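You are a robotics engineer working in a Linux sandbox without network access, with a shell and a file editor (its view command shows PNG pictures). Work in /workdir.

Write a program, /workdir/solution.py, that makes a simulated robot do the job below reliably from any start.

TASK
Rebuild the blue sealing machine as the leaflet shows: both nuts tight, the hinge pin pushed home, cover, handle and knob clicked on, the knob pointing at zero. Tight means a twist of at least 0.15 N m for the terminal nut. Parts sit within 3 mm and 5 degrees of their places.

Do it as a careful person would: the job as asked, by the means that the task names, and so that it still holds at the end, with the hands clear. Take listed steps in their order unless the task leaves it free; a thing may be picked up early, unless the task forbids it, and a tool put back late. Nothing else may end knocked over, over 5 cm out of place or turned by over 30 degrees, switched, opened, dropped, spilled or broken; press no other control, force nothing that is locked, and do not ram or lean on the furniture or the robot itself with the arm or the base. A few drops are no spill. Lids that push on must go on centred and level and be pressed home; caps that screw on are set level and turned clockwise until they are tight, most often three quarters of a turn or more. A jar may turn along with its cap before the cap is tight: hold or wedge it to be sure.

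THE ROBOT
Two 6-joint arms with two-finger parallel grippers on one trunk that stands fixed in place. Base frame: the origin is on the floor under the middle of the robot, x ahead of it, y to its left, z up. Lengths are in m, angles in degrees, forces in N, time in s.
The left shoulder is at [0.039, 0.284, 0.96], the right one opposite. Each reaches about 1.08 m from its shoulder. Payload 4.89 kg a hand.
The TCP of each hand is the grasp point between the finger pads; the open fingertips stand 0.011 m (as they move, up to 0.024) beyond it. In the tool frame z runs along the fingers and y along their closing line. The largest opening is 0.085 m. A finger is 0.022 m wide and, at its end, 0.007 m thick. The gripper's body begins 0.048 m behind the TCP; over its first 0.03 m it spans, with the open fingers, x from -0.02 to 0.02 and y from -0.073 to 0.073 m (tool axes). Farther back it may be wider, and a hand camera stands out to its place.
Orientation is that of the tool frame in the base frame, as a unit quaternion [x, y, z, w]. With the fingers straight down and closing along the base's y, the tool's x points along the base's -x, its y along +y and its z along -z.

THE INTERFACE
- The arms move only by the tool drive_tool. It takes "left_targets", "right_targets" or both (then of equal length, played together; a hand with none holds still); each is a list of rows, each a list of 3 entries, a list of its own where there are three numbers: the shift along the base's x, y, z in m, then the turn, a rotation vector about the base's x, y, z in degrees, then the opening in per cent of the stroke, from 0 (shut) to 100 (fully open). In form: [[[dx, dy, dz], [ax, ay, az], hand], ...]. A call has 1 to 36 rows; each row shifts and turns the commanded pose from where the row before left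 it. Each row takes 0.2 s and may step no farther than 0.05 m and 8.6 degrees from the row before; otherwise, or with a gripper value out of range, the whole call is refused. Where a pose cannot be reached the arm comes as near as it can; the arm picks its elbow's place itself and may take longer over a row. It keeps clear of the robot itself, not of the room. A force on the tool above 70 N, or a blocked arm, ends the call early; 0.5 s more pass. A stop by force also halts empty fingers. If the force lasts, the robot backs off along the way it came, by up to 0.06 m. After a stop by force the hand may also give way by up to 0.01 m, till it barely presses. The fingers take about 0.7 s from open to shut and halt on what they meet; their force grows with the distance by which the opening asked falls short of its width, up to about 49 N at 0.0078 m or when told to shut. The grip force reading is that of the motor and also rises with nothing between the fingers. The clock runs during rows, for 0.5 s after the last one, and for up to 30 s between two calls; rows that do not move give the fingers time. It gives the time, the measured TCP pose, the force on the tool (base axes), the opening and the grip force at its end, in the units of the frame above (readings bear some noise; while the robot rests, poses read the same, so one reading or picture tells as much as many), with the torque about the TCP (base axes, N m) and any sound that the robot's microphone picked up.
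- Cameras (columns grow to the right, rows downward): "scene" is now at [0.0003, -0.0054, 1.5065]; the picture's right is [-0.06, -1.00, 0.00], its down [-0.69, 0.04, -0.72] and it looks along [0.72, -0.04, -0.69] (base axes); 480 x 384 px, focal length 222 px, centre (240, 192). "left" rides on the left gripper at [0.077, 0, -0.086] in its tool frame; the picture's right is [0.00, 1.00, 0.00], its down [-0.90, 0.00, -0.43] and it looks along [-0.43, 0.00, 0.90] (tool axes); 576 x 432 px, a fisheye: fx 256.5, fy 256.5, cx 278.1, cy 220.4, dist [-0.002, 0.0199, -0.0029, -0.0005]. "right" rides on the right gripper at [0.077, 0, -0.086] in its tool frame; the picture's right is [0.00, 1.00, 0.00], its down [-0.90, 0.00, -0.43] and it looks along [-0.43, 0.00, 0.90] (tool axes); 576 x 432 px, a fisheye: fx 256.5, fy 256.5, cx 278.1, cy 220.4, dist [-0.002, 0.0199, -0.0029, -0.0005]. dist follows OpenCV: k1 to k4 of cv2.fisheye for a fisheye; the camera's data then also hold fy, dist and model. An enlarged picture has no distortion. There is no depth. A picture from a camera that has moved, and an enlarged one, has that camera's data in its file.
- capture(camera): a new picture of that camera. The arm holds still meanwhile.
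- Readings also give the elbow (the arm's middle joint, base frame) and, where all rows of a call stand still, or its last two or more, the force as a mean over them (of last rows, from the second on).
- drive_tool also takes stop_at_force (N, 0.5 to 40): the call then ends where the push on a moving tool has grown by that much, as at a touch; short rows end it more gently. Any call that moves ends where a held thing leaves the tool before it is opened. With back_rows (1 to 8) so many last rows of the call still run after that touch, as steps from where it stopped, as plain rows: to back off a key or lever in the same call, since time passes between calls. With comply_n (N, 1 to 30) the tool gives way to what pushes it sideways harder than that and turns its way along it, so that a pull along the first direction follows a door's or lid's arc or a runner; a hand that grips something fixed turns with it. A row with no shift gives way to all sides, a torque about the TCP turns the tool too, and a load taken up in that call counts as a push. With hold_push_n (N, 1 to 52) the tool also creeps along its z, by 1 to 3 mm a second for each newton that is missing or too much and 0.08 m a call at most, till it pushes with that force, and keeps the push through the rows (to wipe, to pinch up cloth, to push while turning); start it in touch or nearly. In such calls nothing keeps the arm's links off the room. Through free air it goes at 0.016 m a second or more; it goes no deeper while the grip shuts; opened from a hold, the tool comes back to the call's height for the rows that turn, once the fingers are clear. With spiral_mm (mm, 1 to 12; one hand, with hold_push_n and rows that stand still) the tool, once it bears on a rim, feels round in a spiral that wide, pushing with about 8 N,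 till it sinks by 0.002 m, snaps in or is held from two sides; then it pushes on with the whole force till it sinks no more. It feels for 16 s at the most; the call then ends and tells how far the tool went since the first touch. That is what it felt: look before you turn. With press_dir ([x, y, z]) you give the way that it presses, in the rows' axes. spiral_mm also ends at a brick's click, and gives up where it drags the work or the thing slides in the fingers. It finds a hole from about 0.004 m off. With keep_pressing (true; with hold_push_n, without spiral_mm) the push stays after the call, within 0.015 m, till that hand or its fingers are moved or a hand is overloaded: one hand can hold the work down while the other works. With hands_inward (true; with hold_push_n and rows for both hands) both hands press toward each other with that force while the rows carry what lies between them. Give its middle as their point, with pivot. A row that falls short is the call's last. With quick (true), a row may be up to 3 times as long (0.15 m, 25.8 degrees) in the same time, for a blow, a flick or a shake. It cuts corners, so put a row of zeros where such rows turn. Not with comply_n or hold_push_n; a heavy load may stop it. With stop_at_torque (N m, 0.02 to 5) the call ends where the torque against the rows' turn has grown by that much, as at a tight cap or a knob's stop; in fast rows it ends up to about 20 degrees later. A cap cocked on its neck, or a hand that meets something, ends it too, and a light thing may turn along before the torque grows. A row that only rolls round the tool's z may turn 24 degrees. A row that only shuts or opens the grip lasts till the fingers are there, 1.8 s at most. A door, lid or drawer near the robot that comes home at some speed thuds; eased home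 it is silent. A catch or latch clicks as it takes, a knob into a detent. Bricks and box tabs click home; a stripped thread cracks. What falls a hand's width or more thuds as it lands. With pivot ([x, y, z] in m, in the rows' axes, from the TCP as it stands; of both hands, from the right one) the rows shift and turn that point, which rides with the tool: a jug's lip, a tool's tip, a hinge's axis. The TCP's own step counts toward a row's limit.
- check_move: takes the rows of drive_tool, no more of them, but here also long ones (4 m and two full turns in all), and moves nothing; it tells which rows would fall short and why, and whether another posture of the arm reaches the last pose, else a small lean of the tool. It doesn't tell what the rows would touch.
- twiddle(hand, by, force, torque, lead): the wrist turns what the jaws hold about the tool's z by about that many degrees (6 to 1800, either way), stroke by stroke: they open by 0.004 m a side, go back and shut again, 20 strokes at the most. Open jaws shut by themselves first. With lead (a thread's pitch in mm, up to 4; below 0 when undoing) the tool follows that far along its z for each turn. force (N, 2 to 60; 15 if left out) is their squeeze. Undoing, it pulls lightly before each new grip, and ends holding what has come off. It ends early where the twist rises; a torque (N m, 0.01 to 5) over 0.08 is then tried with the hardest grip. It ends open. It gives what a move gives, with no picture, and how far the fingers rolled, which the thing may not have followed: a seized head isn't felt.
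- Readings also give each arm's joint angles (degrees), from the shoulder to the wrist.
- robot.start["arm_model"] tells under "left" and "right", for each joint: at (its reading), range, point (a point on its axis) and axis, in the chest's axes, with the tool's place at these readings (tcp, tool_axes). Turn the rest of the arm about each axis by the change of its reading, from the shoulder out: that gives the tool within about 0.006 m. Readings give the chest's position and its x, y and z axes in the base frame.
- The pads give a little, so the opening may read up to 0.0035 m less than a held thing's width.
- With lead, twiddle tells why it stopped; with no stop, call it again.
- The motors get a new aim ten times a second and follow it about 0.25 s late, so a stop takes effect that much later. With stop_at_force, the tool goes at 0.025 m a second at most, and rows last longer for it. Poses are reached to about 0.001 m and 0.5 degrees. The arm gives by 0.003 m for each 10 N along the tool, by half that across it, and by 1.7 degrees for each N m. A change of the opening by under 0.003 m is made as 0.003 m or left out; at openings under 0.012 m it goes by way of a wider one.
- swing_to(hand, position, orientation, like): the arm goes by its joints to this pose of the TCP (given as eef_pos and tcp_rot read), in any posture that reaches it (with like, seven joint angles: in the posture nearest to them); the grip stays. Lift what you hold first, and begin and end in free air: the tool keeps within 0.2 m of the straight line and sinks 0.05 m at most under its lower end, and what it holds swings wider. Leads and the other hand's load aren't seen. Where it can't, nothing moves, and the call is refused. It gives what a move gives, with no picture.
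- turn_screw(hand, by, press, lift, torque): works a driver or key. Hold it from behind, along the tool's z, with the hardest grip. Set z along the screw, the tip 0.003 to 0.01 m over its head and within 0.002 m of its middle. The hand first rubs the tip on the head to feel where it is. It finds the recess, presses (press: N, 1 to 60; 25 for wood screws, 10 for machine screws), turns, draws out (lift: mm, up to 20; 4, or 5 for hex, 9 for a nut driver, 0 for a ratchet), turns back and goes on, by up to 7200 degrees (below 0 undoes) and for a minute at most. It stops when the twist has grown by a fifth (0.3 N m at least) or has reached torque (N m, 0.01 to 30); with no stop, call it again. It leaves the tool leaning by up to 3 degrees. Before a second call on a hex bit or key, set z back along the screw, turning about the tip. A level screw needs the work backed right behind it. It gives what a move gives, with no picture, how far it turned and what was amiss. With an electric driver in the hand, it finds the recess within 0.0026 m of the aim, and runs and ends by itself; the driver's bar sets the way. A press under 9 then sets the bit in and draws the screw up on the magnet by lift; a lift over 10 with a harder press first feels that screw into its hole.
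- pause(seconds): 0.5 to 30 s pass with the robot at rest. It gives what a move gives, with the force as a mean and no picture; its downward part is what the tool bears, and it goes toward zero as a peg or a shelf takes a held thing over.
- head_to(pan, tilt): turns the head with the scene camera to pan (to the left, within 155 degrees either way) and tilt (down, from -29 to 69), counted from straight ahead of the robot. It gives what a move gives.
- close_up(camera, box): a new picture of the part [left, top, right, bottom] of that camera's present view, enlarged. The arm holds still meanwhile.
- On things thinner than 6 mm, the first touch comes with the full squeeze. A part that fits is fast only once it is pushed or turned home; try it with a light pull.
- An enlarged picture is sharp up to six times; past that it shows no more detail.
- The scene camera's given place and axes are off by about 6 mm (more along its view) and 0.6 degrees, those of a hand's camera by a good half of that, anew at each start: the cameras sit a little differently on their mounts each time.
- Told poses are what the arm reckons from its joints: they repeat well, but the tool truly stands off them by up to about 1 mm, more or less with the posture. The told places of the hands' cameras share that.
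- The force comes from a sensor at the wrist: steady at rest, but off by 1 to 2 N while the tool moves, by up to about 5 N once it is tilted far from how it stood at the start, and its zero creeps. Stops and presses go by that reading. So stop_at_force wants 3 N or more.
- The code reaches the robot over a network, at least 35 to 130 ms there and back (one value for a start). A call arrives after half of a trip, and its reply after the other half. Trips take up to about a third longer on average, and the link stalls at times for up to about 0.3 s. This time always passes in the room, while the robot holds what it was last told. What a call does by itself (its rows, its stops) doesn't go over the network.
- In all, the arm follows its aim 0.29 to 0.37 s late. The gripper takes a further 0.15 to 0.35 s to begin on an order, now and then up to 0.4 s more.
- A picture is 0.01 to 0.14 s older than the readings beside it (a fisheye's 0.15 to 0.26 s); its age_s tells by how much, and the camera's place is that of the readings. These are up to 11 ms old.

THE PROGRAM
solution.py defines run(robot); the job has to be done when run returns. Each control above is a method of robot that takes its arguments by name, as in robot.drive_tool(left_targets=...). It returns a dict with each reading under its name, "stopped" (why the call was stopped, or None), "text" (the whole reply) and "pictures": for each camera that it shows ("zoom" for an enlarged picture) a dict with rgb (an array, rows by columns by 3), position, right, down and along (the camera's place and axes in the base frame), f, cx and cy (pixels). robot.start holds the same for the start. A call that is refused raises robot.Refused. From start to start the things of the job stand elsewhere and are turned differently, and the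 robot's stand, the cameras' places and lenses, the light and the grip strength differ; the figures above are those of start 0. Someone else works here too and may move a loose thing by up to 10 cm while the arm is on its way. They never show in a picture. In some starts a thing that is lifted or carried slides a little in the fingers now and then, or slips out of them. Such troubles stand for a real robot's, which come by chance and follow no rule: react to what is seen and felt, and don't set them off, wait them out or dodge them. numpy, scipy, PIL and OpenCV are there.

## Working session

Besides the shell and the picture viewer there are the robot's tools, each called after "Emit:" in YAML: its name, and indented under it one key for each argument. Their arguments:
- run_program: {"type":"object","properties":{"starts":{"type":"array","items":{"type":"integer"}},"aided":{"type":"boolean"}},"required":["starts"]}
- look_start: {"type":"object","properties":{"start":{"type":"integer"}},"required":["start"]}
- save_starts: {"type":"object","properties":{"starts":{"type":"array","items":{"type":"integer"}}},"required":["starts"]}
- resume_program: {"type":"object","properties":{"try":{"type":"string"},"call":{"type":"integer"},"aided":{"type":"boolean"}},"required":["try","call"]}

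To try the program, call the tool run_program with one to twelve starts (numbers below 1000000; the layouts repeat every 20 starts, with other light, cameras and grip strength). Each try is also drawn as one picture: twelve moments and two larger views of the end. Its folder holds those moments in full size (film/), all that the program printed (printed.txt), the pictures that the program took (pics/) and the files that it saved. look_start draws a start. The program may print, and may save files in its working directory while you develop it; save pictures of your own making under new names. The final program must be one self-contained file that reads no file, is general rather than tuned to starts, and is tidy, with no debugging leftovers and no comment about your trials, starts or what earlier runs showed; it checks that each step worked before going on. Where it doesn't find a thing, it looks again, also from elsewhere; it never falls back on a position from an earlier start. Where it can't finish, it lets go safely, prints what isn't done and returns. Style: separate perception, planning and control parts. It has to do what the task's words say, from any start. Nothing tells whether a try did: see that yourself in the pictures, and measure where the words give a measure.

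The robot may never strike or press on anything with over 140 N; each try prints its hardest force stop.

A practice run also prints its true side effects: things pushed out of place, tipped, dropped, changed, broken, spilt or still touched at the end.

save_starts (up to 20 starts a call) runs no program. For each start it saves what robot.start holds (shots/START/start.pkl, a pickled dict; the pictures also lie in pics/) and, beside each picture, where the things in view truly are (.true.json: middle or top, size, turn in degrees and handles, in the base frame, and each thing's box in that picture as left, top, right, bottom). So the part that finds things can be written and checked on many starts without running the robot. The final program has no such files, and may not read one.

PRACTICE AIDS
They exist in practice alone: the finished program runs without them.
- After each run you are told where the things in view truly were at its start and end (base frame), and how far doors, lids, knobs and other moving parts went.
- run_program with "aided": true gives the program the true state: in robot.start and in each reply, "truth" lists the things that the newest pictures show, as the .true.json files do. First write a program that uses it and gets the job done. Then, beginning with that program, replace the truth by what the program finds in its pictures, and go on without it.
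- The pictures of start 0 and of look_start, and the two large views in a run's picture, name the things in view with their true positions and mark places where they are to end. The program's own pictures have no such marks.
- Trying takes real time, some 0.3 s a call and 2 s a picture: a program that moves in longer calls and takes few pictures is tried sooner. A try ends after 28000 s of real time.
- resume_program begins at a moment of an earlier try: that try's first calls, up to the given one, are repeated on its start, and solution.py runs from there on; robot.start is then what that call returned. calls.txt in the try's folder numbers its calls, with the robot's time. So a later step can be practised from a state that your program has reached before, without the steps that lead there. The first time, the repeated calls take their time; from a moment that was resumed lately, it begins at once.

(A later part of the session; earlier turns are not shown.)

```bash
cd /workdir; cat > solution.py <<'E'
import numpy as np
def run(robot):
    r=robot.close_up(camera="scene", box=[190,112,290,182]); print(r['text'])
    print({k:(v.shape if hasattr(v,'shape') else v) for k,v in r['pictures']['zoom'].items()})
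    r=robot.close_up(camera="scene", box=[200,160,280,224])
    r=robot.close_up(camera="scene", box=[150,160,230,224])
    r=robot.close_up(camera="scene", box=[260,160,340,224])
    r=robot.close_up(camera="scene", box=[150,110,350,230])
    r=robot.capture(camera="left"); print(r['text']); print(r.keys())
    r=robot.drive_tool(left_targets=[[[0,0,0.01],[0,0,0],100]]); print(r['text']); print(r.keys(), r['pictures'].keys())
    r=robot.check_move(left_targets=[[[0.5,0,0.01],[0,0,0],100]]); print(r['text']); print(r.keys())
    print(dir(robot))
E
```

```text
(no output)
```

Emit:
run_program:
  starts: [0]
  aided: true

```text
start 0: the program ran to its end; ended at 1 s after 8 calls; force stops 0; side effects: none; picture: runs/002_start0/film.png
truly, at the start (base frame, m): sealing machine body middle [0.792, -0.039, 0.781], turned -85.0 degrees; insulating bar middle [0.679, 0.139, 0.736], turned -93.0 degrees; heating strip middle [0.66, -0.048, 0.748], turned -93.0 degrees; pressing arm middle [0.7, -0.304, 0.751], turned -88.0 degrees; hinge pin middle [0.777, -0.258, 0.755], turned -110.0 degrees; terminal nut middle [0.802, 0.303, 0.736], turned -9.0 degrees; terminal nut middle [0.795, 0.145, 0.736], turned 72.0 degrees; strip cover middle [0.715, 0.279, 0.738], turned -115.0 degrees; arm handle middle [0.886, 0.225, 0.737], turned 77.0 degrees; timer knob middle [0.914, -0.321, 0.738], turned -123.0 degrees; strip rest middle [0.66, -0.048, 0.738], turned -93.0 degrees; pin rest middle [0.777, -0.259, 0.743], turned -110.0 degrees
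truly, at the end (base frame, m): sealing machine body middle [0.792, -0.039, 0.781], turned -85.0 degrees; insulating bar middle [0.679, 0.139, 0.736], turned -93.0 degrees; heating strip middle [0.66, -0.048, 0.748], turned -93.0 degrees; pressing arm middle [0.7, -0.304, 0.751], turned -88.0 degrees; hinge pin middle [0.777, -0.258, 0.755], turned -110.0 degrees; terminal nut middle [0.802, 0.303, 0.736], turned -9.0 degrees; terminal nut middle [0.795, 0.145, 0.736], turned 72.0 degrees; strip cover middle [0.715, 0.279, 0.738], turned -115.0 degrees; arm handle middle [0.886, 0.225, 0.737], turned 77.0 degrees; timer knob middle [0.914, -0.321, 0.738], turned -123.0 degrees; strip rest middle [0.66, -0.048, 0.738], turned -93.0 degrees; pin rest middle [0.777, -0.259, 0.743], turned -110.0 degrees
4.80 times; it has an f, cx and cy of its own
{'position': (3,), 'right': (3,), 'down': (3,), 'along': (3,), 'f': 1068.0, 'cx': 240.0, 'cy': 408.0, 'age_s': 0.043, 'rgb': (384, 480, 3)}
taken
dict_keys(['stopped', 'text', 'taken', 'truth', 'pictures'])
time: 1.3
left_eef_pos: [0.6209, 0.197, 1.085]
left_tcp_rot: [0.0, 1.0, 0.0, 0.001]
left_force: [-0.1, 0.5, -1.0]
left_torque: [-0.07, -0.01, -0.01]
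left_finger_gap: 0.0853
left_grasp_force: 0.1
left_joint angles: [8.9, 13.5, 0.0, 83.3, 96.9, 90.1, 8.9]
left_elbow: [0.1572, 0.398, 1.3729]
right_eef_pos: [0.5117, -0.2294, 1.0903]
right_tcp_rot: [0.001, 1.0, 0.0, -0.001]
right_force: [-0.2, 0.1, 0.0]
right_torque: [-0.01, -0.02, 0.0]
right_finger_gap: 0.0853
right_grasp_force: 0.1
right_joint angles: [7.0, -2.2, 0.0, 99.9, 97.5, 90.0, 7.1]
right_elbow: [0.0431, -0.4148, 1.3852]
left joints allow a turn about the tool's z of: [180.0, -160.0]
chest position: [0.0, 0.0, 0.96]
chest axes: [[1.0, 0.0, 0.0], [0.0, 1.0, 0.0], [0.0, 0.0, 1.0]]
head pan, tilt: [-3.6, 43.9]
dict_keys(['stopped', 'text', 'time', 'left_eef_pos', 'left_tcp_rot', 'left_force', 'left_torque', 'left_finger_gap', 'left_grasp_force', 'left_joint angles', 'left_elbow', 'right_eef_pos', 'right_tcp_rot', 'right_force', 'right_torque', 'right_finger_gap', 'right_grasp_force', 'right_joint angles', 'right_elbow', "left joints allow a turn about the tool's z of", 'chest position', 'chest axes', 'head pan, tilt', 'truth', 'pictures']) dict_keys([])
left hand would fall short: row 1 (row 1: joint 3 at its end (1 is at the shoulder); short by 0.251 m and 0.0 degrees; no clear posture reaches the last pose from here)
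dict_keys(['stopped', 'text', 'left hand would fall short', 'truth', 'pictures'])
['Refused', '__class__', '__copy__', '__deepcopy__', '__delattr__', '__dict__', '__dir__', '__doc__', '__eq__', '__firstlineno__', '__format__', '__ge__', '__getattr__', '__getattribute__', '__getstate__', '__gt__', '__hash__', '__init__', '__init_subclass__', '__le__', '__lt__', '__module__', '__ne__', '__new__', '__reduce__', '__reduce_ex__', '__repr__', '__setattr__', '__sizeof__', '__static_attributes__', '__str__', '__subclasshook__', '__weakref__', '_answer', '_n', 'start']
```

```bash
cd /workdir; ls -R runs/002_start0 | head -50; cat runs/002_start0/calls.txt
```

```text
runs/002_start0:
calls.txt
film
film.png
pics
printed.txt
solution.py

runs/002_start0/film:
00_0s.png
01_0s.png
02_0s.png
03_0s.png
04_0s.png
05_0s.png
06_1s.png
07_1s.png
08_1s.png
09_1s.png
10_1s.png
11_1s.png

runs/002_start0/pics:
000_left.json
000_left.png
000_right.json
000_right.png
000_scene.json
000_scene.png
001_zoom.json
001_zoom.png
002_zoom.json
002_zoom.png
003_zoom.json
003_zoom.png
004_zoom.json
004_zoom.png
005_zoom.json
005_zoom.png
006_left.json
006_left.png
1 0.1 s close_up
2 0.1 s close_up
3 0.2 s close_up
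4 0.3 s close_up
5 0.3 s close_up
6 0.4 s capture
7 1.3 s drive_tool
8 1.4 s check_move
```

View /workdir/runs/002_start0/pics/001_zoom.png

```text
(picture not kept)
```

View /workdir/runs/002_start0/pics/005_zoom.png

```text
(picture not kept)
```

View /workdir/runs/002_start0/film.png

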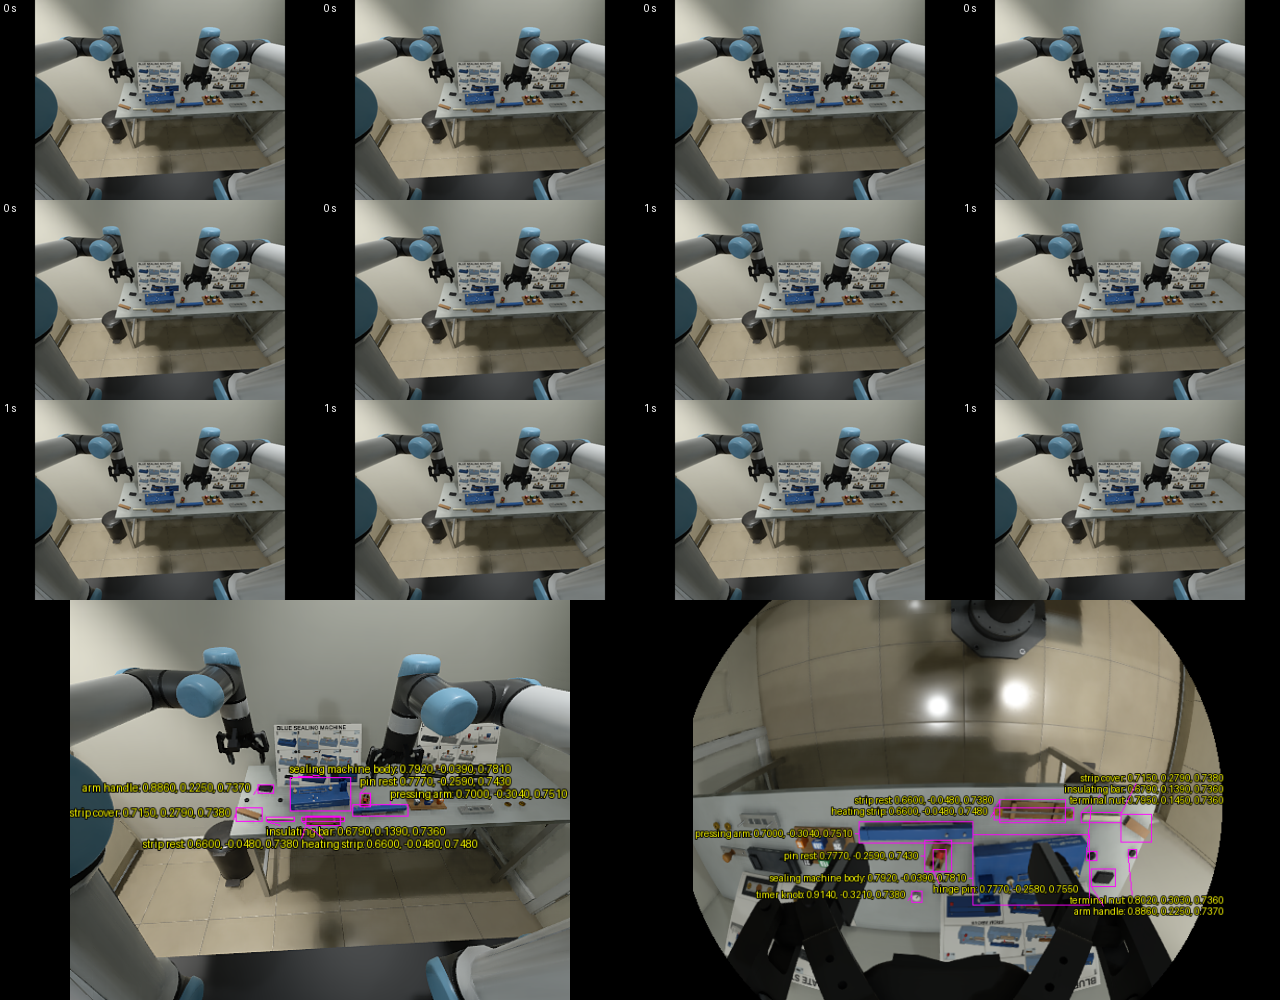

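```bash
mkdir -p /workdir/dev; cd /workdir; cat > dev/xlib.py <<'E'
import numpy as np, cv2, pickle
from scipy.spatial.transform import Rotation as Rot
def unit(v):
    v=np.asarray(v,float); return v/np.linalg.norm(v)
def Rz(d): return Rot.from_euler('z',d,degrees=True).as_matrix()
def Ry(d): return Rot.from_euler('y',d,degrees=True).as_matrix()
def Rx(d): return Rot.from_euler('x',d,degrees=True).as_matrix()
DOWN=np.diag([-1.,1,-1])
CAMP=np.array([0.077,0,-0.086]); CAMA=unit([-0.43,0,0.903])
class X:
    def __init__(s,robot):
        s.r=robot; s.last=robot.start; s.open={'left':100,'right':100}
    def pose(s,h):
        return np.array(s.last[h+'_eef_pos']), Rot.from_quat(s.last[h+'_tcp_rot']).as_matrix()
    def go(s,h,p,R=None,op=None,step=0.04,**kw):
        p0,R0=s.pose(h)
        if R is None: R=R0
        if op is not None: s.open[h]=op
        dp=np.asarray(p)-p0; rv=Rot.from_matrix(R@R0.T).as_rotvec(degrees=True)
        n=int(max(1,np.ceil(np.linalg.norm(dp)/step),np.ceil(np.linalg.norm(rv)/8)))
        rows=[[list(dp/n),list(rv/n),s.open[h]]]*n
        while rows:
            s.last=s.r.drive_tool(**{h+'_targets':rows[:36]},**kw); rows=rows[36:]
        p1,R1=s.pose(h)
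        e=np.linalg.norm(p1-p)
        if e>0.002 or s.last['stopped']: print('go',h,np.round(p,4),'err',round(e,4),s.last['stopped'])
        return s.last
    def campose(s,target,dist,yaw,pitch):
        # pitch: camera's angle from straight down, looking along heading yaw
        R=Rz(yaw)@Ry(-(pitch-25.5))@DOWN
        c=np.asarray(target)-dist*(R@CAMA)
        return c-R@CAMP,R
    def zoom(s,h,target,half,name=None):
        p,R=s.pose(h); c=p+R@CAMP
        a=R@CAMA; r=R[:,1]; d=np.cross(a,r)
        v=np.asarray(target)-c; x,y,z=v@r,v@d,v@a
        th=np.arctan2(np.hypot(x,y),z); k=256.5*th/max(1e-9,np.hypot(x,y))
        u,w=278+k*x,220+k*y; hw=256.5*half/np.linalg.norm(v)
        box=[int(max(0,u-hw)),int(max(0,w-hw*.75)),int(min(576,u+hw)),int(min(432,w+hw*.75))]
        o=s.r.close_up(camera=h,box=box); print(name,box,o['text'])
        return o
E
cat > dev/e1.py <<'E'
def run(robot):
    x=X(robot)
    T={t['name']:t for t in robot.start['truth']} if isinstance(robot.start['truth'],list) else None
    print(robot.start['truth'] if T is None else list(T.values())[0])
    # leaflet
    x.go('right',[0.5,-0.45,1.09])
    p,R=x.campose([0.97,-0.02,0.87],0.30,0,55); x.go('left',p,R)
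    robot.capture(camera='left')
    for r in range(3):
        for c in range(3):
            x.zoom('left',[0.92+0.035*r,-0.02+0.13*(c-1),0.78+0.075*r],0.085,'leaf')
E
cat dev/xlib.py dev/e1.py > solution.py
```

```text
(no output)
```

Emit:
run_program:
  starts: [0]
  aided: true

```text
start 0: the program ran to its end; ended at 5 s after 12 calls; force stops 0; side effects: none; picture: runs/003_start0/film.png
truly, at the start (base frame, m): sealing machine body middle [0.792, -0.039, 0.781], turned -85.0 degrees; insulating bar middle [0.679, 0.139, 0.736], turned -93.0 degrees; heating strip middle [0.66, -0.048, 0.748], turned -93.0 degrees; pressing arm middle [0.7, -0.304, 0.751], turned -88.0 degrees; hinge pin middle [0.777, -0.258, 0.755], turned -110.0 degrees; terminal nut middle [0.802, 0.303, 0.736], turned -9.0 degrees; terminal nut middle [0.795, 0.145, 0.736], turned 72.0 degrees; strip cover middle [0.715, 0.279, 0.738], turned -115.0 degrees; arm handle middle [0.886, 0.225, 0.737], turned 77.0 degrees; timer knob middle [0.914, -0.321, 0.738], turned -123.0 degrees; strip rest middle [0.66, -0.048, 0.738], turned -93.0 degrees; pin rest middle [0.777, -0.259, 0.743], turned -110.0 degrees
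truly, at the end (base frame, m): sealing machine body middle [0.792, -0.039, 0.781], turned -85.0 degrees; insulating bar middle [0.679, 0.139, 0.736], turned -93.0 degrees; heating strip middle [0.66, -0.048, 0.748], turned -93.0 degrees; pressing arm middle [0.7, -0.304, 0.751], turned -88.0 degrees; hinge pin middle [0.777, -0.258, 0.755], turned -110.0 degrees; terminal nut middle [0.802, 0.303, 0.736], turned -9.0 degrees; terminal nut middle [0.795, 0.145, 0.736], turned 72.0 degrees; strip cover middle [0.715, 0.279, 0.738], turned -115.0 degrees; arm handle middle [0.886, 0.225, 0.737], turned 77.0 degrees; timer knob middle [0.914, -0.321, 0.738], turned -123.0 degrees; leaflet middle [0.988, -0.045, 0.863], turned -91.0 degrees; strip rest middle [0.66, -0.048, 0.738], turned -93.0 degrees; pin rest middle [0.777, -0.259, 0.743], turned -110.0 degrees; year block middle [0.735, -0.487, 0.753], turned -89.0 degrees; month block middle [0.736, -0.542, 0.753], turned -89.0 degrees; day block middle [0.736, -0.597, 0.753], turned -89.0 degrees
{'name': 'sealing machine body', 'centre': [0.792, -0.039, 0.781], 'size': [0.27, 0.11, 0.103], 'yaw': -85.0, 'tilt': 0, 'foot_top_z': [0.73, 0.833]}
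leaf [117, 97, 241, 189] 3.46 times; it has an f, cx and cy of its own
leaf [211, 89, 344, 189] 3.85 times; it has an f, cx and cy of its own
leaf [314, 96, 437, 189] 3.50 times; it has an f, cx and cy of its own
leaf [104, 153, 239, 254] 3.34 times; it has an f, cx and cy of its own
leaf [204, 147, 351, 257] 3.70 times; it has an f, cx and cy of its own
leaf [316, 152, 450, 253] 3.39 times; it has an f, cx and cy of its own
leaf [99, 220, 237, 323] 3.07 times; it has an f, cx and cy of its own
leaf [202, 218, 353, 331] 3.47 times; it has an f, cx and cy of its own
leaf [318, 219, 456, 323] 3.09 times; it has an f, cx and cy of its own
```

```bash
cd /workdir; cat > dev/mont.py <<'E'
import sys,cv2,numpy as np
# usage: mont.py out cols scale rot files...
out,cols,sc,rot=sys.argv[1],int(sys.argv[2]),float(sys.argv[3]),int(sys.argv[4])
ims=[]
for f in sys.argv[5:]:
    im=cv2.imread(f)
    if rot: im=cv2.rotate(im,cv2.ROTATE_180)
    if sc!=1: im=cv2.resize(im,None,fx=sc,fy=sc,interpolation=cv2.INTER_AREA if sc<1 else cv2.INTER_CUBIC)
    im=im.copy(); cv2.putText(im,'/'.join(f.split('/')[-3::2])[-28:-4],(3,12),0,0.4,(0,255,255),1)
    ims.append(im)
H=max(i.shape[0] for i in ims);W=max(i.shape[1] for i in ims)
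rows=(len(ims)+cols-1)//cols
M=np.zeros((rows*H,cols*W,3),np.uint8)
for k,i in enumerate(ims): M[k//cols*H:k//cols*H+i.shape[0],k%cols*W:k%cols*W+i.shape[1]]=i
cv2.imwrite(out,M)
E
ls runs/003_start0/pics; python3 dev/mont.py /tmp/m.png 3 1 1 $(ls -r runs/003_start0/pics/*zoom.png)
```

```text
000_left.json
000_left.png
000_right.json
000_right.png
000_scene.json
000_scene.png
003_left.json
003_left.png
004_zoom.json
004_zoom.png
005_zoom.json
005_zoom.png
006_zoom.json
006_zoom.png
007_zoom.json
007_zoom.png
008_zoom.json
008_zoom.png
009_zoom.json
009_zoom.png
010_zoom.json
010_zoom.png
011_zoom.json
011_zoom.png
012_zoom.json
012_zoom.png
```

View /tmp/m.png

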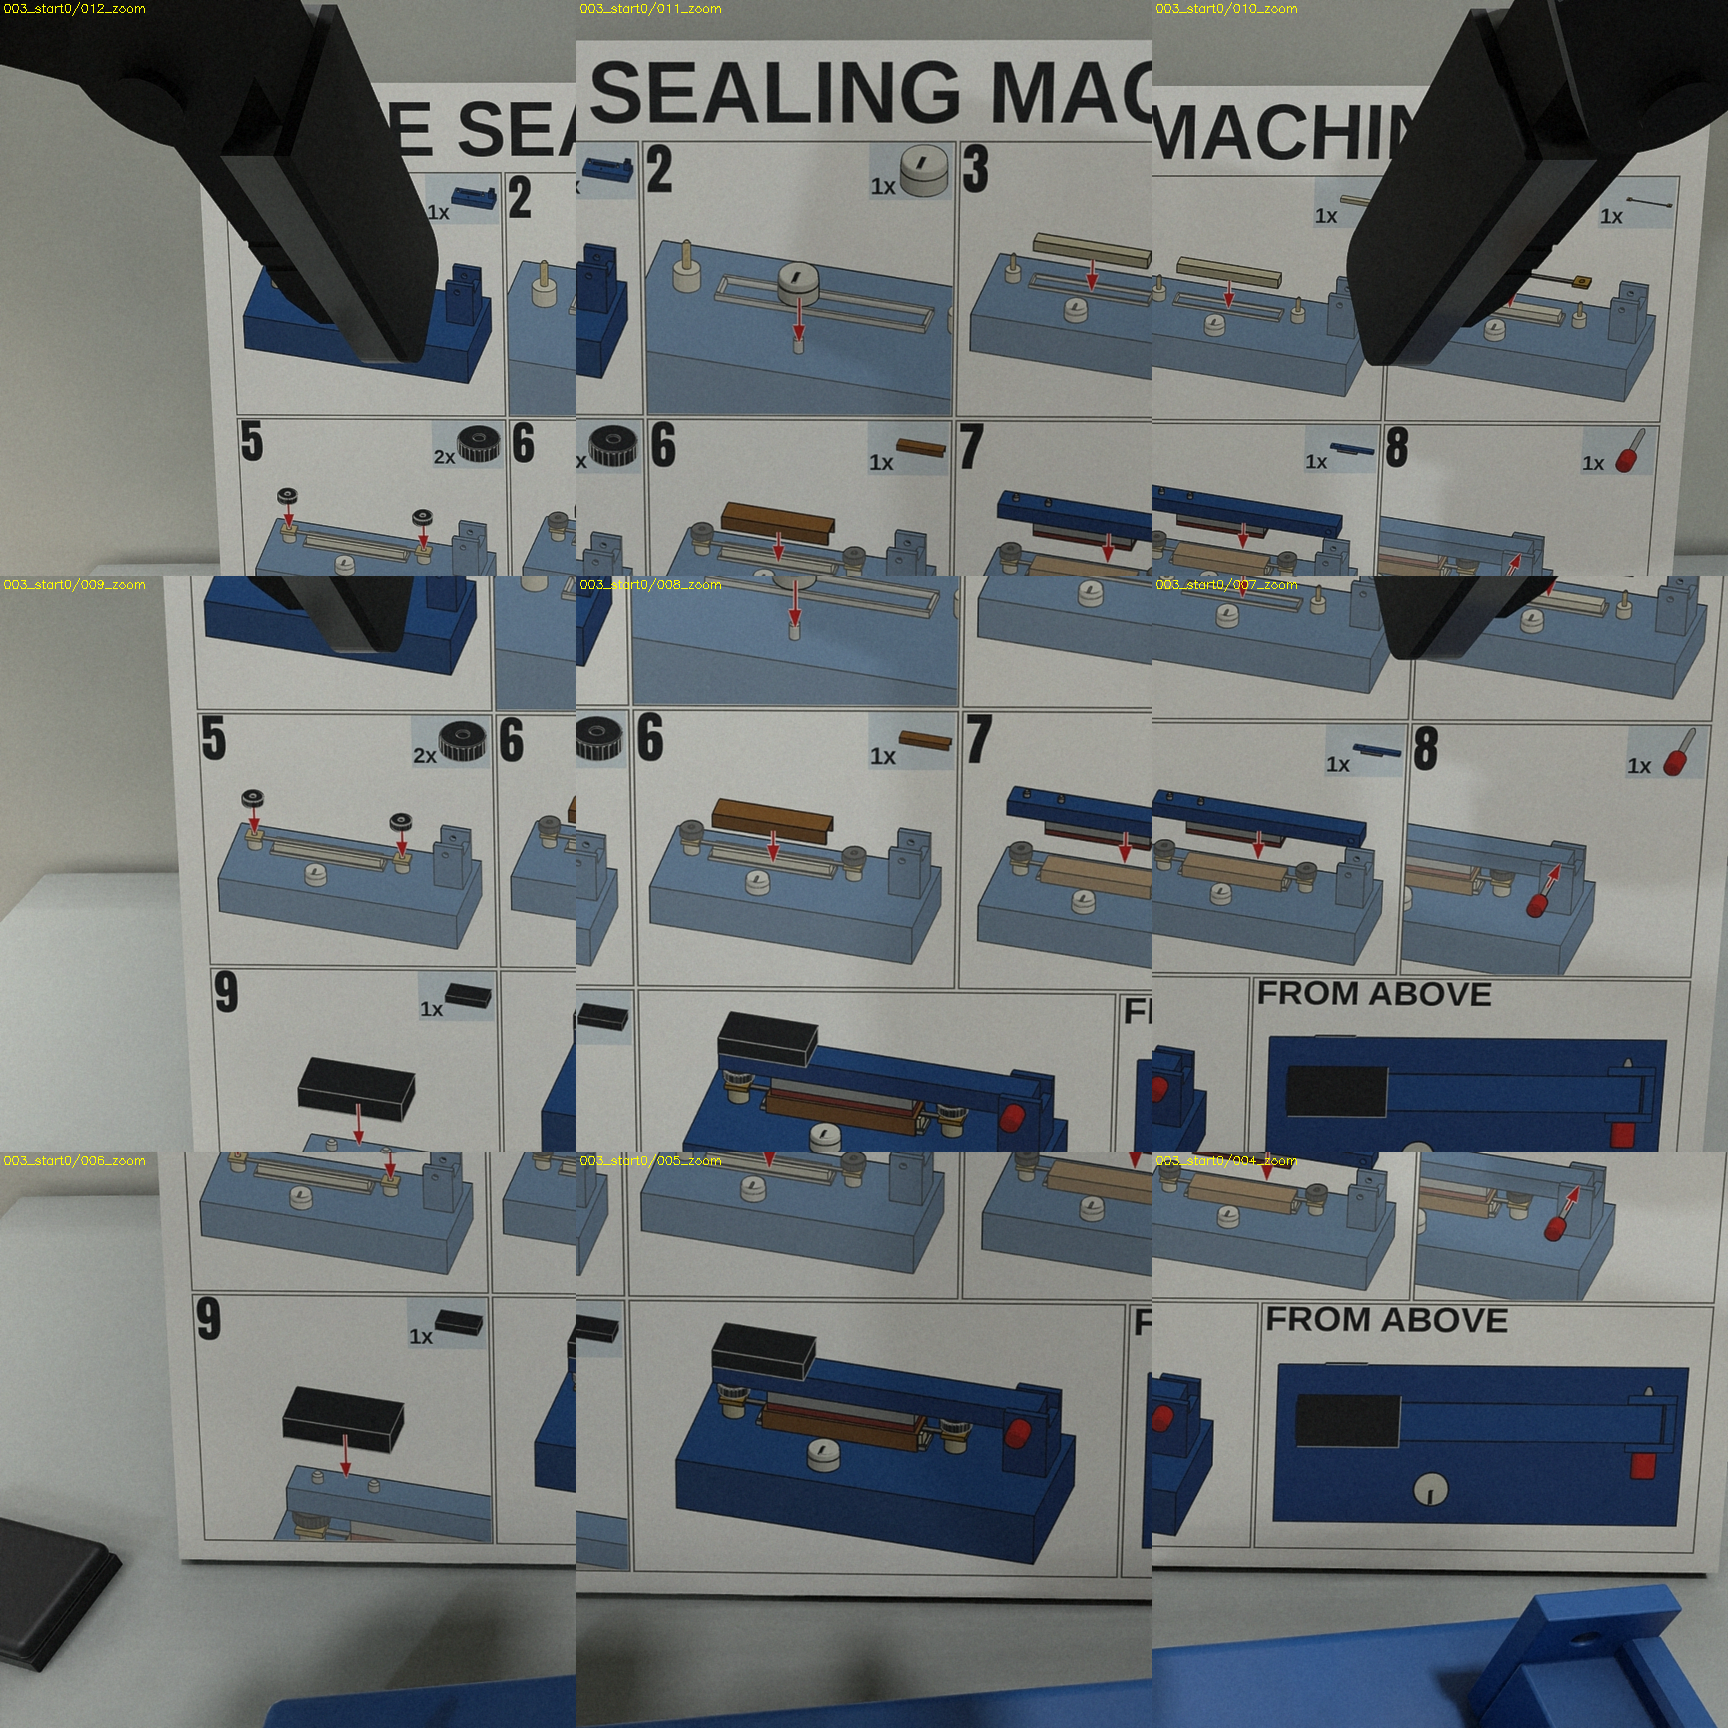

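```bash
cd /workdir; cat > dev/e2.py <<'E'
def run(robot):
    x=X(robot)
    T={t['name']:t for t in robot.start['truth']}
    b=T['sealing machine body']; B=np.array(b['centre']); B[2]=0.73; RB=Rz(b['yaw'])
    L=lambda *v: B+RB@np.array(v)
    x.go('right',[0.5,-0.45,1.09])
    for pitch,yaw,d in [(0,5,0.24),(50,5,0.24)]:
        p,R=x.campose(L(0,0,0.06),d,yaw,pitch); x.go('left',p,R)
        robot.capture(camera='left')
        for v in [(-0.09,0.015,0.06),(-0.01,-0.015,0.06),(0.09,0.015,0.07)]:
            x.zoom('left',L(*v),0.055,'body')
    x.go('left',[0.6,0.2,1.0],DOWN)
    for n,h in [('insulating bar',0.07),('strip cover',0.07),('terminal nut',0.025),('arm handle',0.045),('heating strip',0.1)]:
        c=np.array(T[n]['centre'])
        for pitch,yaw,d in [(5,0,0.2),(50,-35,0.22)]:
            if n=='heating strip' and pitch>10: d=0.27; pitch=40
            p,R=x.campose(c,d,yaw,pitch); x.go('left',p,R)
            x.zoom('left',c,h,n)
        x.go('left',p+[0,0,0.08])
    x.go('left',[0.6,0.3,1.0],DOWN)
    for n,h in [('pressing arm',0.13),('hinge pin',0.05),('timer knob',0.025)]:
        c=np.array(T[n]['centre'])
        for pitch,yaw,d in [(5,0,0.2),(55,-45,0.22)]:
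            if n=='timer knob' and pitch<10: pitch=25
            if n=='pressing arm' and pitch>10: yaw=0; pitch=60
            p,R=x.campose(c,d,yaw,pitch); x.go('right',p,R)
            x.zoom('right',c,h,n)
        x.go('right',p+[0,0,0.08])
E
cat dev/xlib.py dev/e2.py > solution.py
```

```text
(no output)
```

Emit:
run_program:
  starts: [0]
  aided: true

```text
start 0: the program ran to its end; ended at 59 s after 53 calls; force stops 0; side effects: none; picture: runs/004_start0/film.png
truly, at the start (base frame, m): sealing machine body middle [0.792, -0.039, 0.781], turned -85.0 degrees; insulating bar middle [0.679, 0.139, 0.736], turned -93.0 degrees; heating strip middle [0.66, -0.048, 0.748], turned -93.0 degrees; pressing arm middle [0.7, -0.304, 0.751], turned -88.0 degrees; hinge pin middle [0.777, -0.258, 0.755], turned -110.0 degrees; terminal nut middle [0.802, 0.303, 0.736], turned -9.0 degrees; terminal nut middle [0.795, 0.145, 0.736], turned 72.0 degrees; strip cover middle [0.715, 0.279, 0.738], turned -115.0 degrees; arm handle middle [0.886, 0.225, 0.737], turned 77.0 degrees; timer knob middle [0.914, -0.321, 0.738], turned -123.0 degrees; strip rest middle [0.66, -0.048, 0.738], turned -93.0 degrees; pin rest middle [0.777, -0.259, 0.743], turned -110.0 degrees
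truly, at the end (base frame, m): sealing machine body middle [0.792, -0.039, 0.781], turned -85.0 degrees; insulating bar middle [0.679, 0.139, 0.736], turned -93.0 degrees; heating strip middle [0.66, -0.048, 0.748], turned -93.0 degrees; pressing arm middle [0.7, -0.304, 0.751], turned -88.0 degrees; hinge pin middle [0.777, -0.258, 0.755], turned -110.0 degrees; terminal nut middle [0.802, 0.303, 0.736], turned -9.0 degrees; terminal nut middle [0.795, 0.145, 0.736], turned 72.0 degrees; strip cover middle [0.715, 0.279, 0.738], turned -115.0 degrees; arm handle middle [0.886, 0.225, 0.737], turned 77.0 degrees; timer knob middle [0.914, -0.321, 0.738], turned -123.0 degrees; pin rest middle [0.777, -0.259, 0.743], turned -110.0 degrees; leaflet middle [0.988, -0.045, 0.863], turned -91.0 degrees; day block middle [0.79, -0.487, 0.753], turned -89.0 degrees; year block middle [0.735, -0.487, 0.753], turned -89.0 degrees; month block middle [0.791, -0.542, 0.753], turned -89.0 degrees; month block middle [0.736, -0.542, 0.753], turned -89.0 degrees
go left [ 0.8245 -0.0362  0.9192] err 0.0876 None
body [254, 220, 353, 294] 5.53 times; it has an f, cx and cy of its own
body [180, 194, 280, 269] 5.42 times; it has an f, cx and cy of its own
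body [103, 226, 193, 293] 4.56 times; it has an f, cx and cy of its own
body [312, 191, 417, 270] 4.72 times; it has an f, cx and cy of its own
body [226, 163, 349, 255] 4.51 times; it has an f, cx and cy of its own
body [133, 196, 240, 277] 4.53 times; it has an f, cx and cy of its own
insulating bar [186, 152, 366, 287] 2.99 times; it has an f, cx and cy of its own
insulating bar [196, 158, 360, 281] 3.32 times; it has an f, cx and cy of its own
strip cover [189, 153, 368, 288] 3.01 times; it has an f, cx and cy of its own
strip cover [194, 158, 358, 281] 3.32 times; it has an f, cx and cy of its own
terminal nut [245, 195, 310, 243] 8.38 times; it has an f, cx and cy of its own
terminal nut [249, 197, 308, 241] 8.38 times; it has an f, cx and cy of its own
go left [0.9107 0.225  0.8287] err 0.0248 None
arm handle [232, 191, 342, 274] 5.08 times; it has an f, cx and cy of its own
arm handle [226, 180, 330, 259] 5.42 times; it has an f, cx and cy of its own
heating strip [148, 123, 406, 316] 1.93 times; it has an f, cx and cy of its own
heating strip [183, 149, 373, 291] 2.81 times; it has an f, cx and cy of its own
pressing arm [111, 95, 444, 345] 1.35 times; it has an f, cx and cy of its own
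pressing arm [126, 106, 429, 332] 1.55 times; it has an f, cx and cy of its own
hinge pin [213, 171, 341, 267] 4.35 times; it has an f, cx and cy of its own
hinge pin [219, 175, 336, 263] 4.78 times; it has an f, cx and cy of its own
timer knob [245, 196, 309, 244] 8.38 times; it has an f, cx and cy of its own
timer knob [248, 196, 307, 239] 8.38 times; it has an f, cx and cy of its own
```

```bash
cd /workdir; Z=($(ls runs/004_start0/pics/*zoom.png)); python3 dev/mont.py /tmp/m.png 3 1 1 ${Z[@]:0:6}; python3 dev/mont.py /tmp/m2.png 4 0.75 1 ${Z[@]:6:16}
```

```text
(no output)
```

View /tmp/m.png

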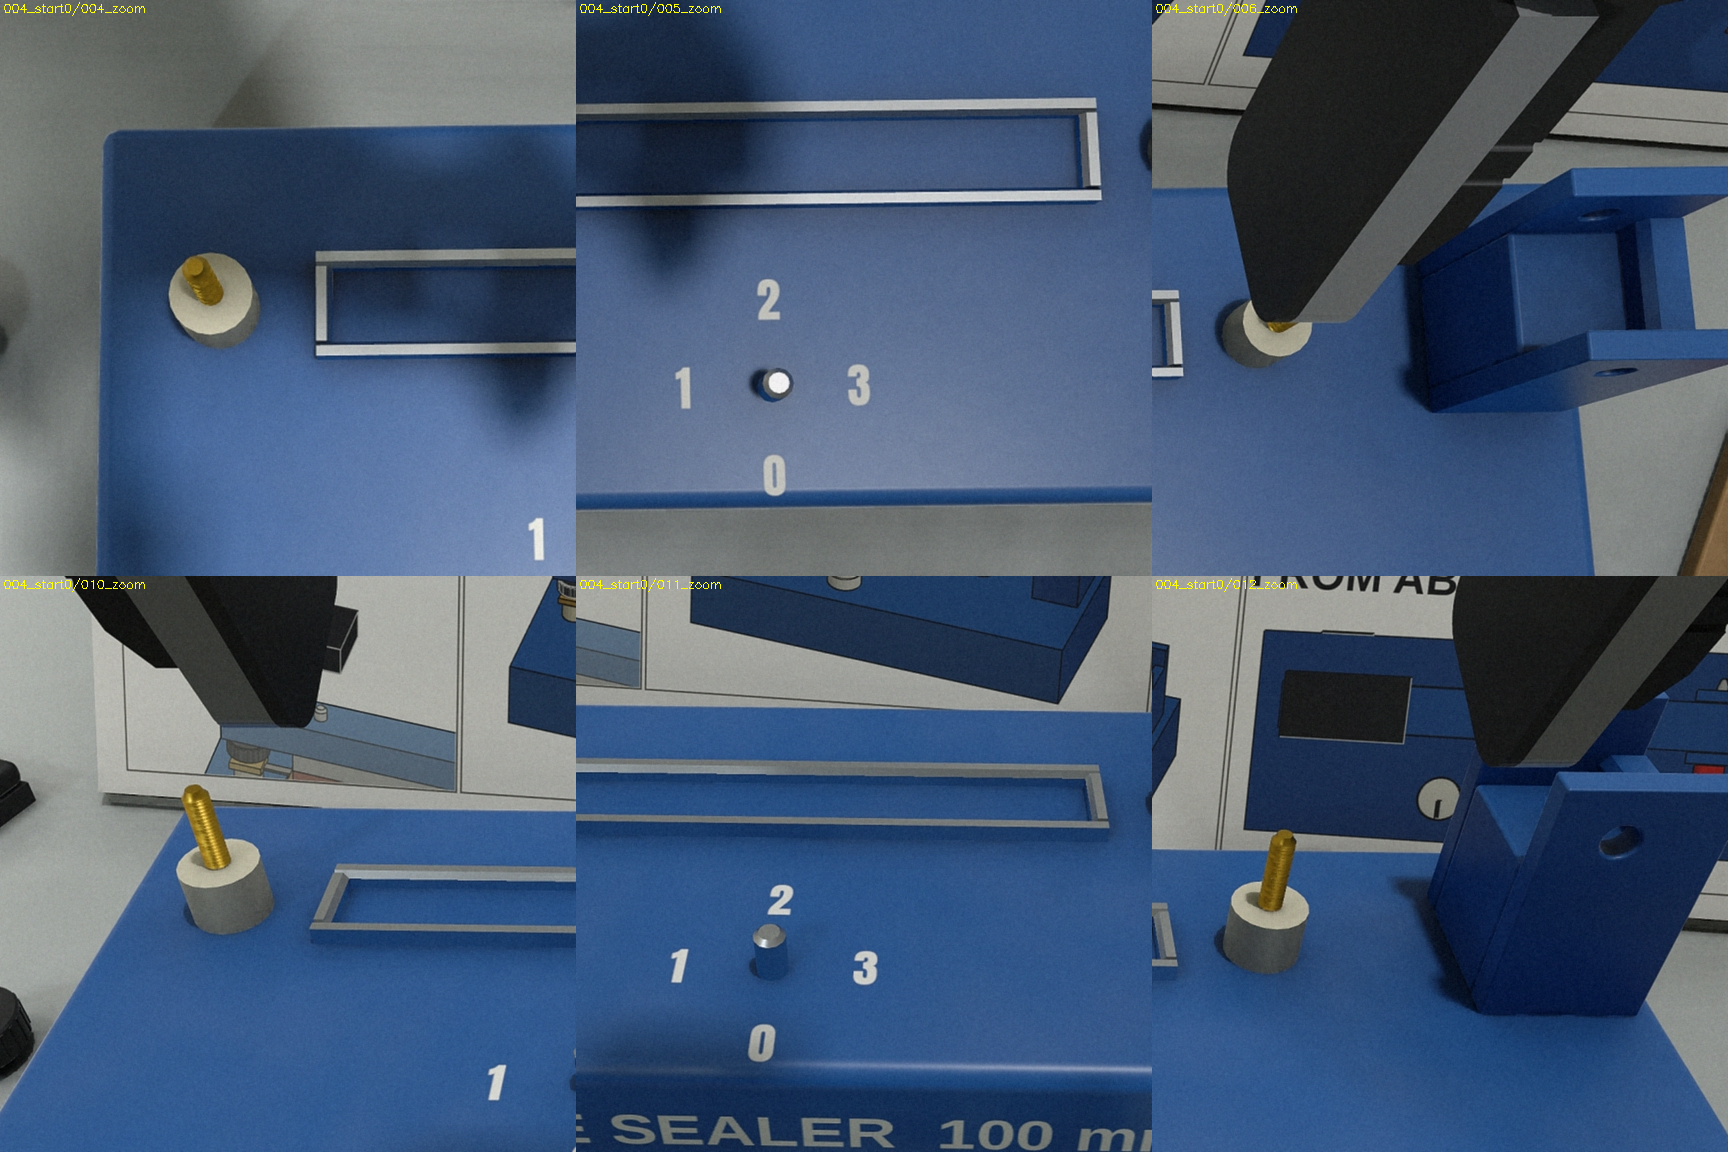

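View /tmp/m2.png

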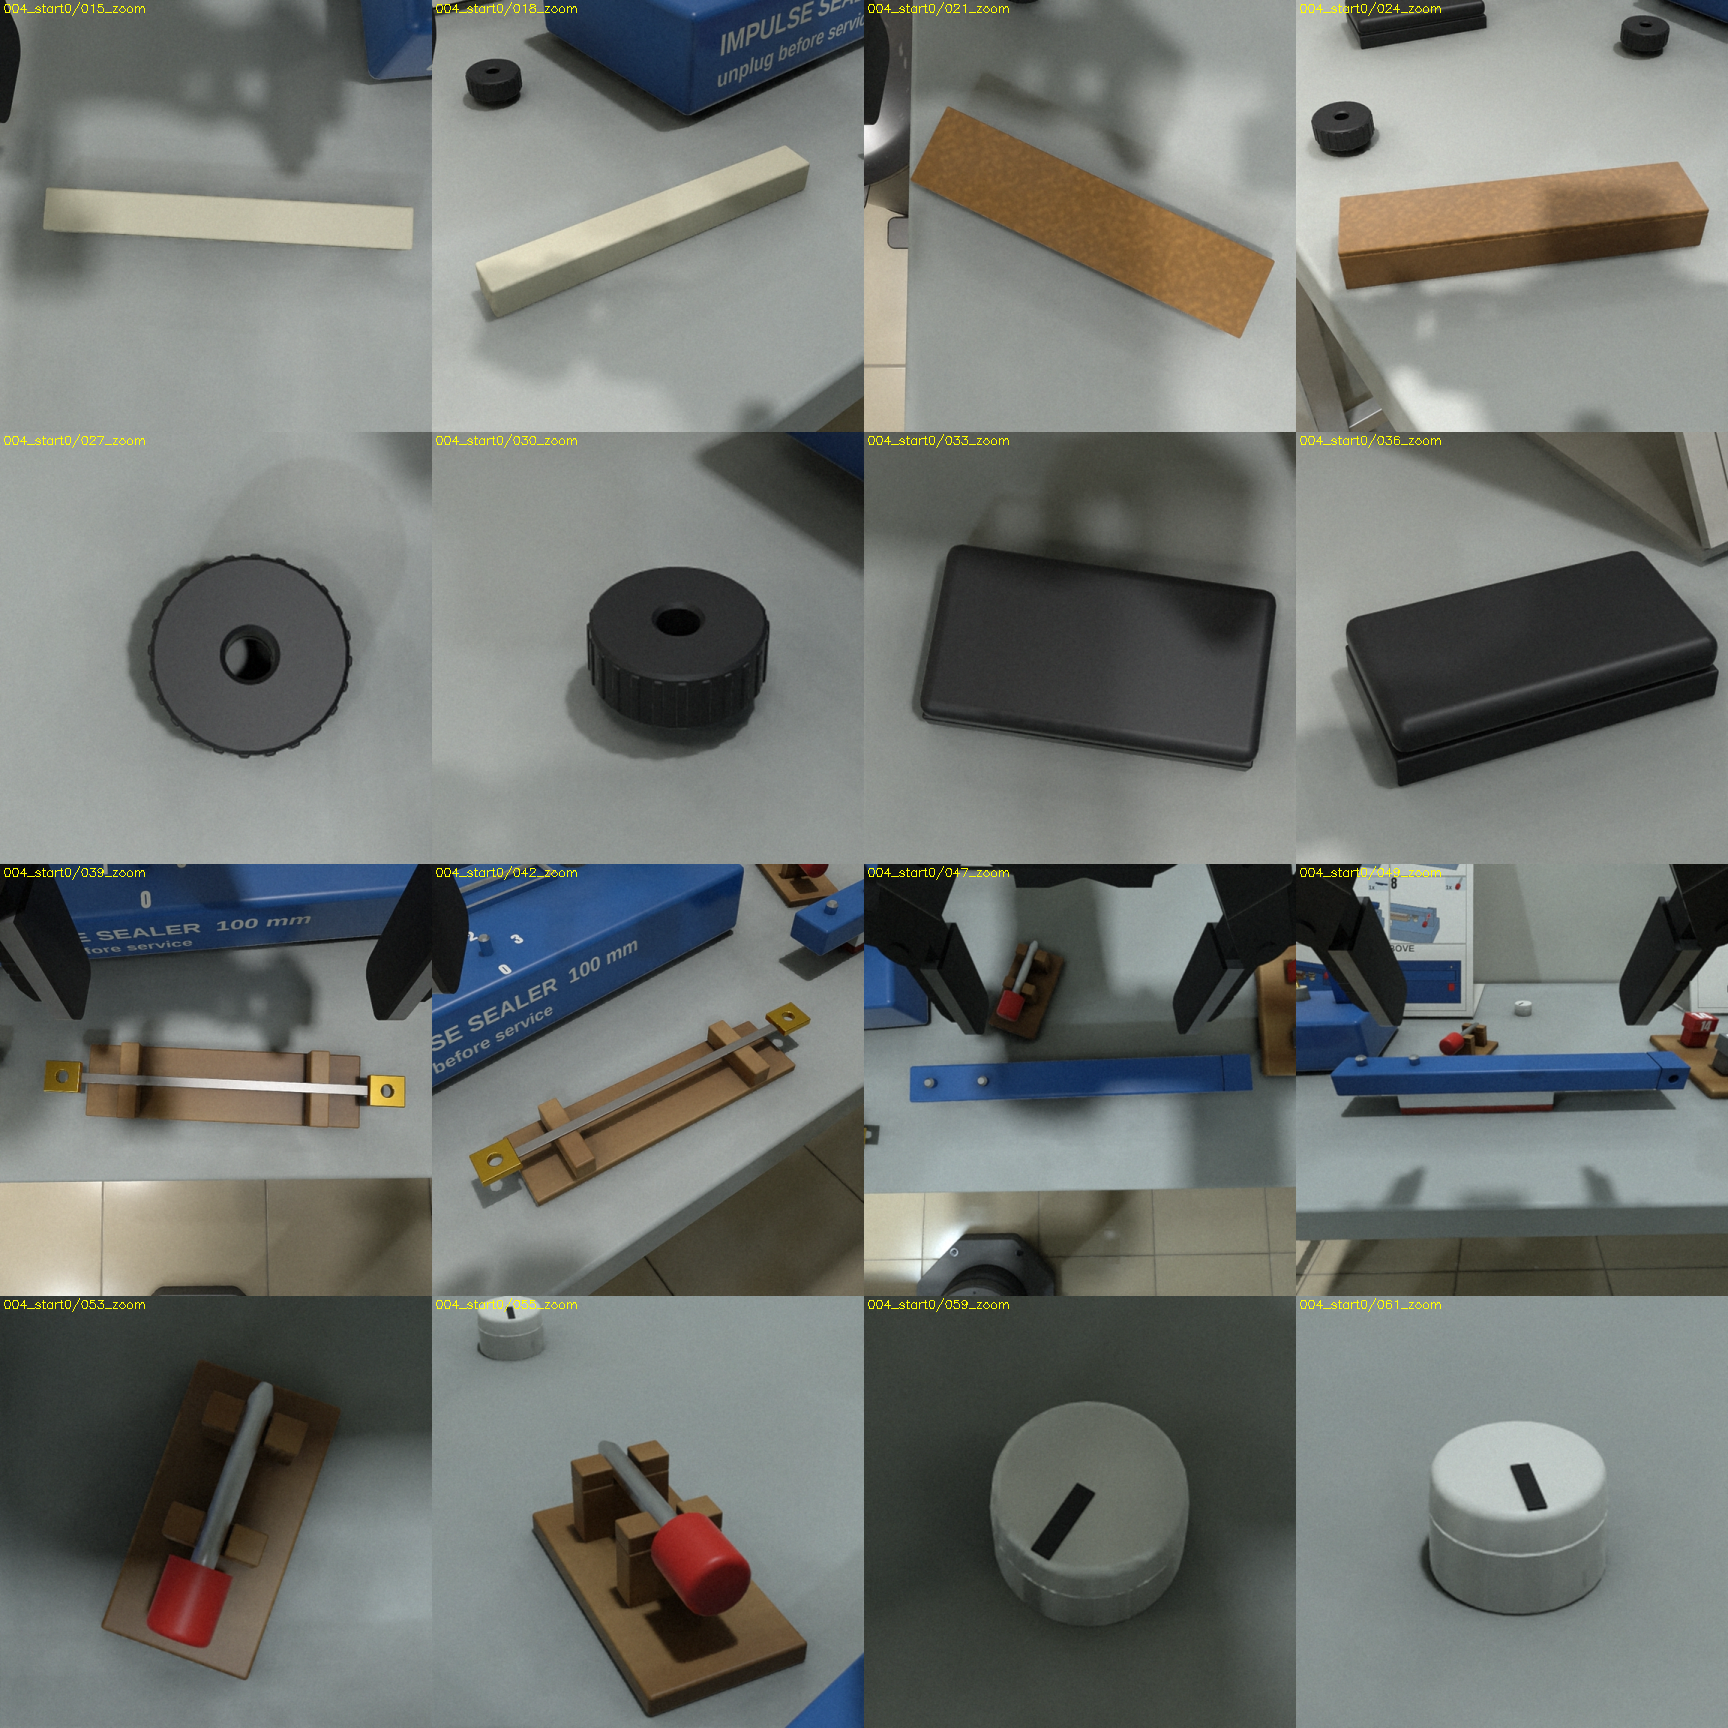

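```bash
cd /workdir; python3 - <<'E'
import cv2,numpy as np,pickle
ims=[]
for s in range(20):
    im=cv2.imread(f'shots/{s}/pics/000_scene.png')[90:270,120:400]
    im=cv2.resize(im,None,fx=1.5,fy=1.5,interpolation=cv2.INTER_CUBIC); cv2.putText(im,str(s),(3,15),0,0.6,(0,255,255),2); ims.append(im)
    d=pickle.load(open(f'shots/{s}/start.pkl','rb'))
    print(s,d['left_eef_pos'],d['right_eef_pos'],d['head pan, tilt'],d['pictures']['scene']['f'],d['pictures']['left']['f'],d['pictures']['left']['cx'],d['pictures']['left']['cy'],d['pictures']['left']['rgb'].shape,d['chest position'])
cv2.imwrite('/tmp/m.png',np.vstack([np.hstack(ims[i*4:i*4+4]) for i in range(5)]))
E
```

```text
0 [0.621, 0.197, 1.0751] [0.5117, -0.2294, 1.0903] [-3.6, 43.9] 222.5 256.5 278.1 220.4 (432, 576, 3) [0.0, 0.0, 0.96]
1 [0.6231, 0.2959, 1.0192] [0.5241, -0.1999, 1.0935] [-12.5, 47.0] 181.7 256.5 278.1 220.4 (432, 576, 3) [-0.0, -0.0001, 0.9599]
2 [0.5874, 0.2403, 1.0334] [0.5902, -0.2477, 1.0109] [-8.8, 52.3] 202.1 256.5 278.1 220.4 (432, 576, 3) [0.0001, 0.0, 0.96]
3 [0.5401, 0.1507, 1.0823] [0.6074, -0.3148, 1.0645] [-8.6, 46.4] 196.0 256.5 278.1 220.4 (432, 576, 3) [-0.0001, -0.0, 0.9599]
4 [0.5191, 0.2105, 1.0631] [0.5361, -0.3172, 1.0766] [-2.7, 48.8] 223.3 256.5 278.1 220.4 (432, 576, 3) [0.0, -0.0001, 0.9601]
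5 [0.6015, 0.2924, 1.0487] [0.6893, -0.3297, 1.0617] [-15.6, 38.4] 183.9 256.5 278.1 220.4 (432, 576, 3) [-0.0001, 0.0, 0.9599]
6 [0.5203, 0.2076, 1.0956] [0.5278, -0.1888, 1.0084] [1.7, 54.0] 217.2 256.5 278.1 220.4 (432, 576, 3) [0.0001, -0.0, 0.96]
7 [0.5069, 0.4069, 1.0159] [0.5487, -0.1134, 1.0273] [10.8, 44.4] 241.1 256.5 278.1 220.4 (432, 576, 3) [0.0, 0.0001, 0.96]
8 [0.5255, 0.1942, 1.0701] [0.5995, -0.264, 1.0541] [12.1, 38.7] 194.2 256.5 278.1 220.4 (432, 576, 3) [0.0, 0.0, 0.9599]
9 [0.6821, 0.2696, 1.0142] [0.618, -0.2287, 1.0904] [-1.4, 47.9] 246.7 256.5 278.1 220.4 (432, 576, 3) [-0.0, -0.0, 0.96]
10 [0.5151, 0.2216, 1.0854] [0.5551, -0.2159, 1.0414] [3.4, 46.5] 236.6 256.5 278.1 220.4 (432, 576, 3) [-0.0001, -0.0001, 0.96]
11 [0.5304, 0.1806, 1.0957] [0.6903, -0.3618, 1.0105] [-2.8, 41.2] 203.0 256.5 278.1 220.4 (432, 576, 3) [0.0001, 0.0002, 0.9602]
12 [0.6595, 0.1904, 1.0414] [0.5204, -0.2083, 1.0305] [-5.1, 35.6] 224.9 256.5 278.1 220.4 (432, 576, 3) [-0.0, -0.0001, 0.96]
13 [0.5698, 0.2406, 1.0142] [0.6457, -0.366, 1.0899] [-11.8, 39.3] 198.0 256.5 278.1 220.4 (432, 576, 3) [0.0001, -0.0, 0.9601]
14 [0.5436, 0.322, 1.0182] [0.6046, -0.198, 1.0878] [3.2, 54.5] 192.4 256.5 278.1 220.4 (432, 576, 3) [-0.0001, -0.0001, 0.9598]
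15 [0.5607, 0.3305, 1.0736] [0.5308, -0.1801, 1.0664] [-15.4, 40.1] 183.2 256.5 278.1 220.4 (432, 576, 3) [0.0001, -0.0, 0.96]
16 [0.6117, 0.3322, 1.0789] [0.5399, -0.1513, 1.0896] [4.5, 42.3] 187.0 256.5 278.1 220.4 (432, 576, 3) [-0.0, -0.0001, 0.96]
17 [0.5666, 0.4368, 1.0837] [0.6178, -0.1268, 1.0296] [1.2, 42.8] 206.8 256.5 278.1 220.4 (432, 576, 3) [0.0001, 0.0001, 0.96]
18 [0.5254, 0.1946, 1.0503] [0.6619, -0.3185, 1.0613] [1.0, 39.8] 236.7 256.5 278.1 220.4 (432, 576, 3) [0.0, -0.0001, 0.9601]
19 [0.53, 0.1816, 1.0169] [0.6178, -0.2771, 1.0002] [-1.7, 42.6] 181.2 256.5 278.1 220.4 (432, 576, 3) [0.0, 0.0, 0.9599]
```

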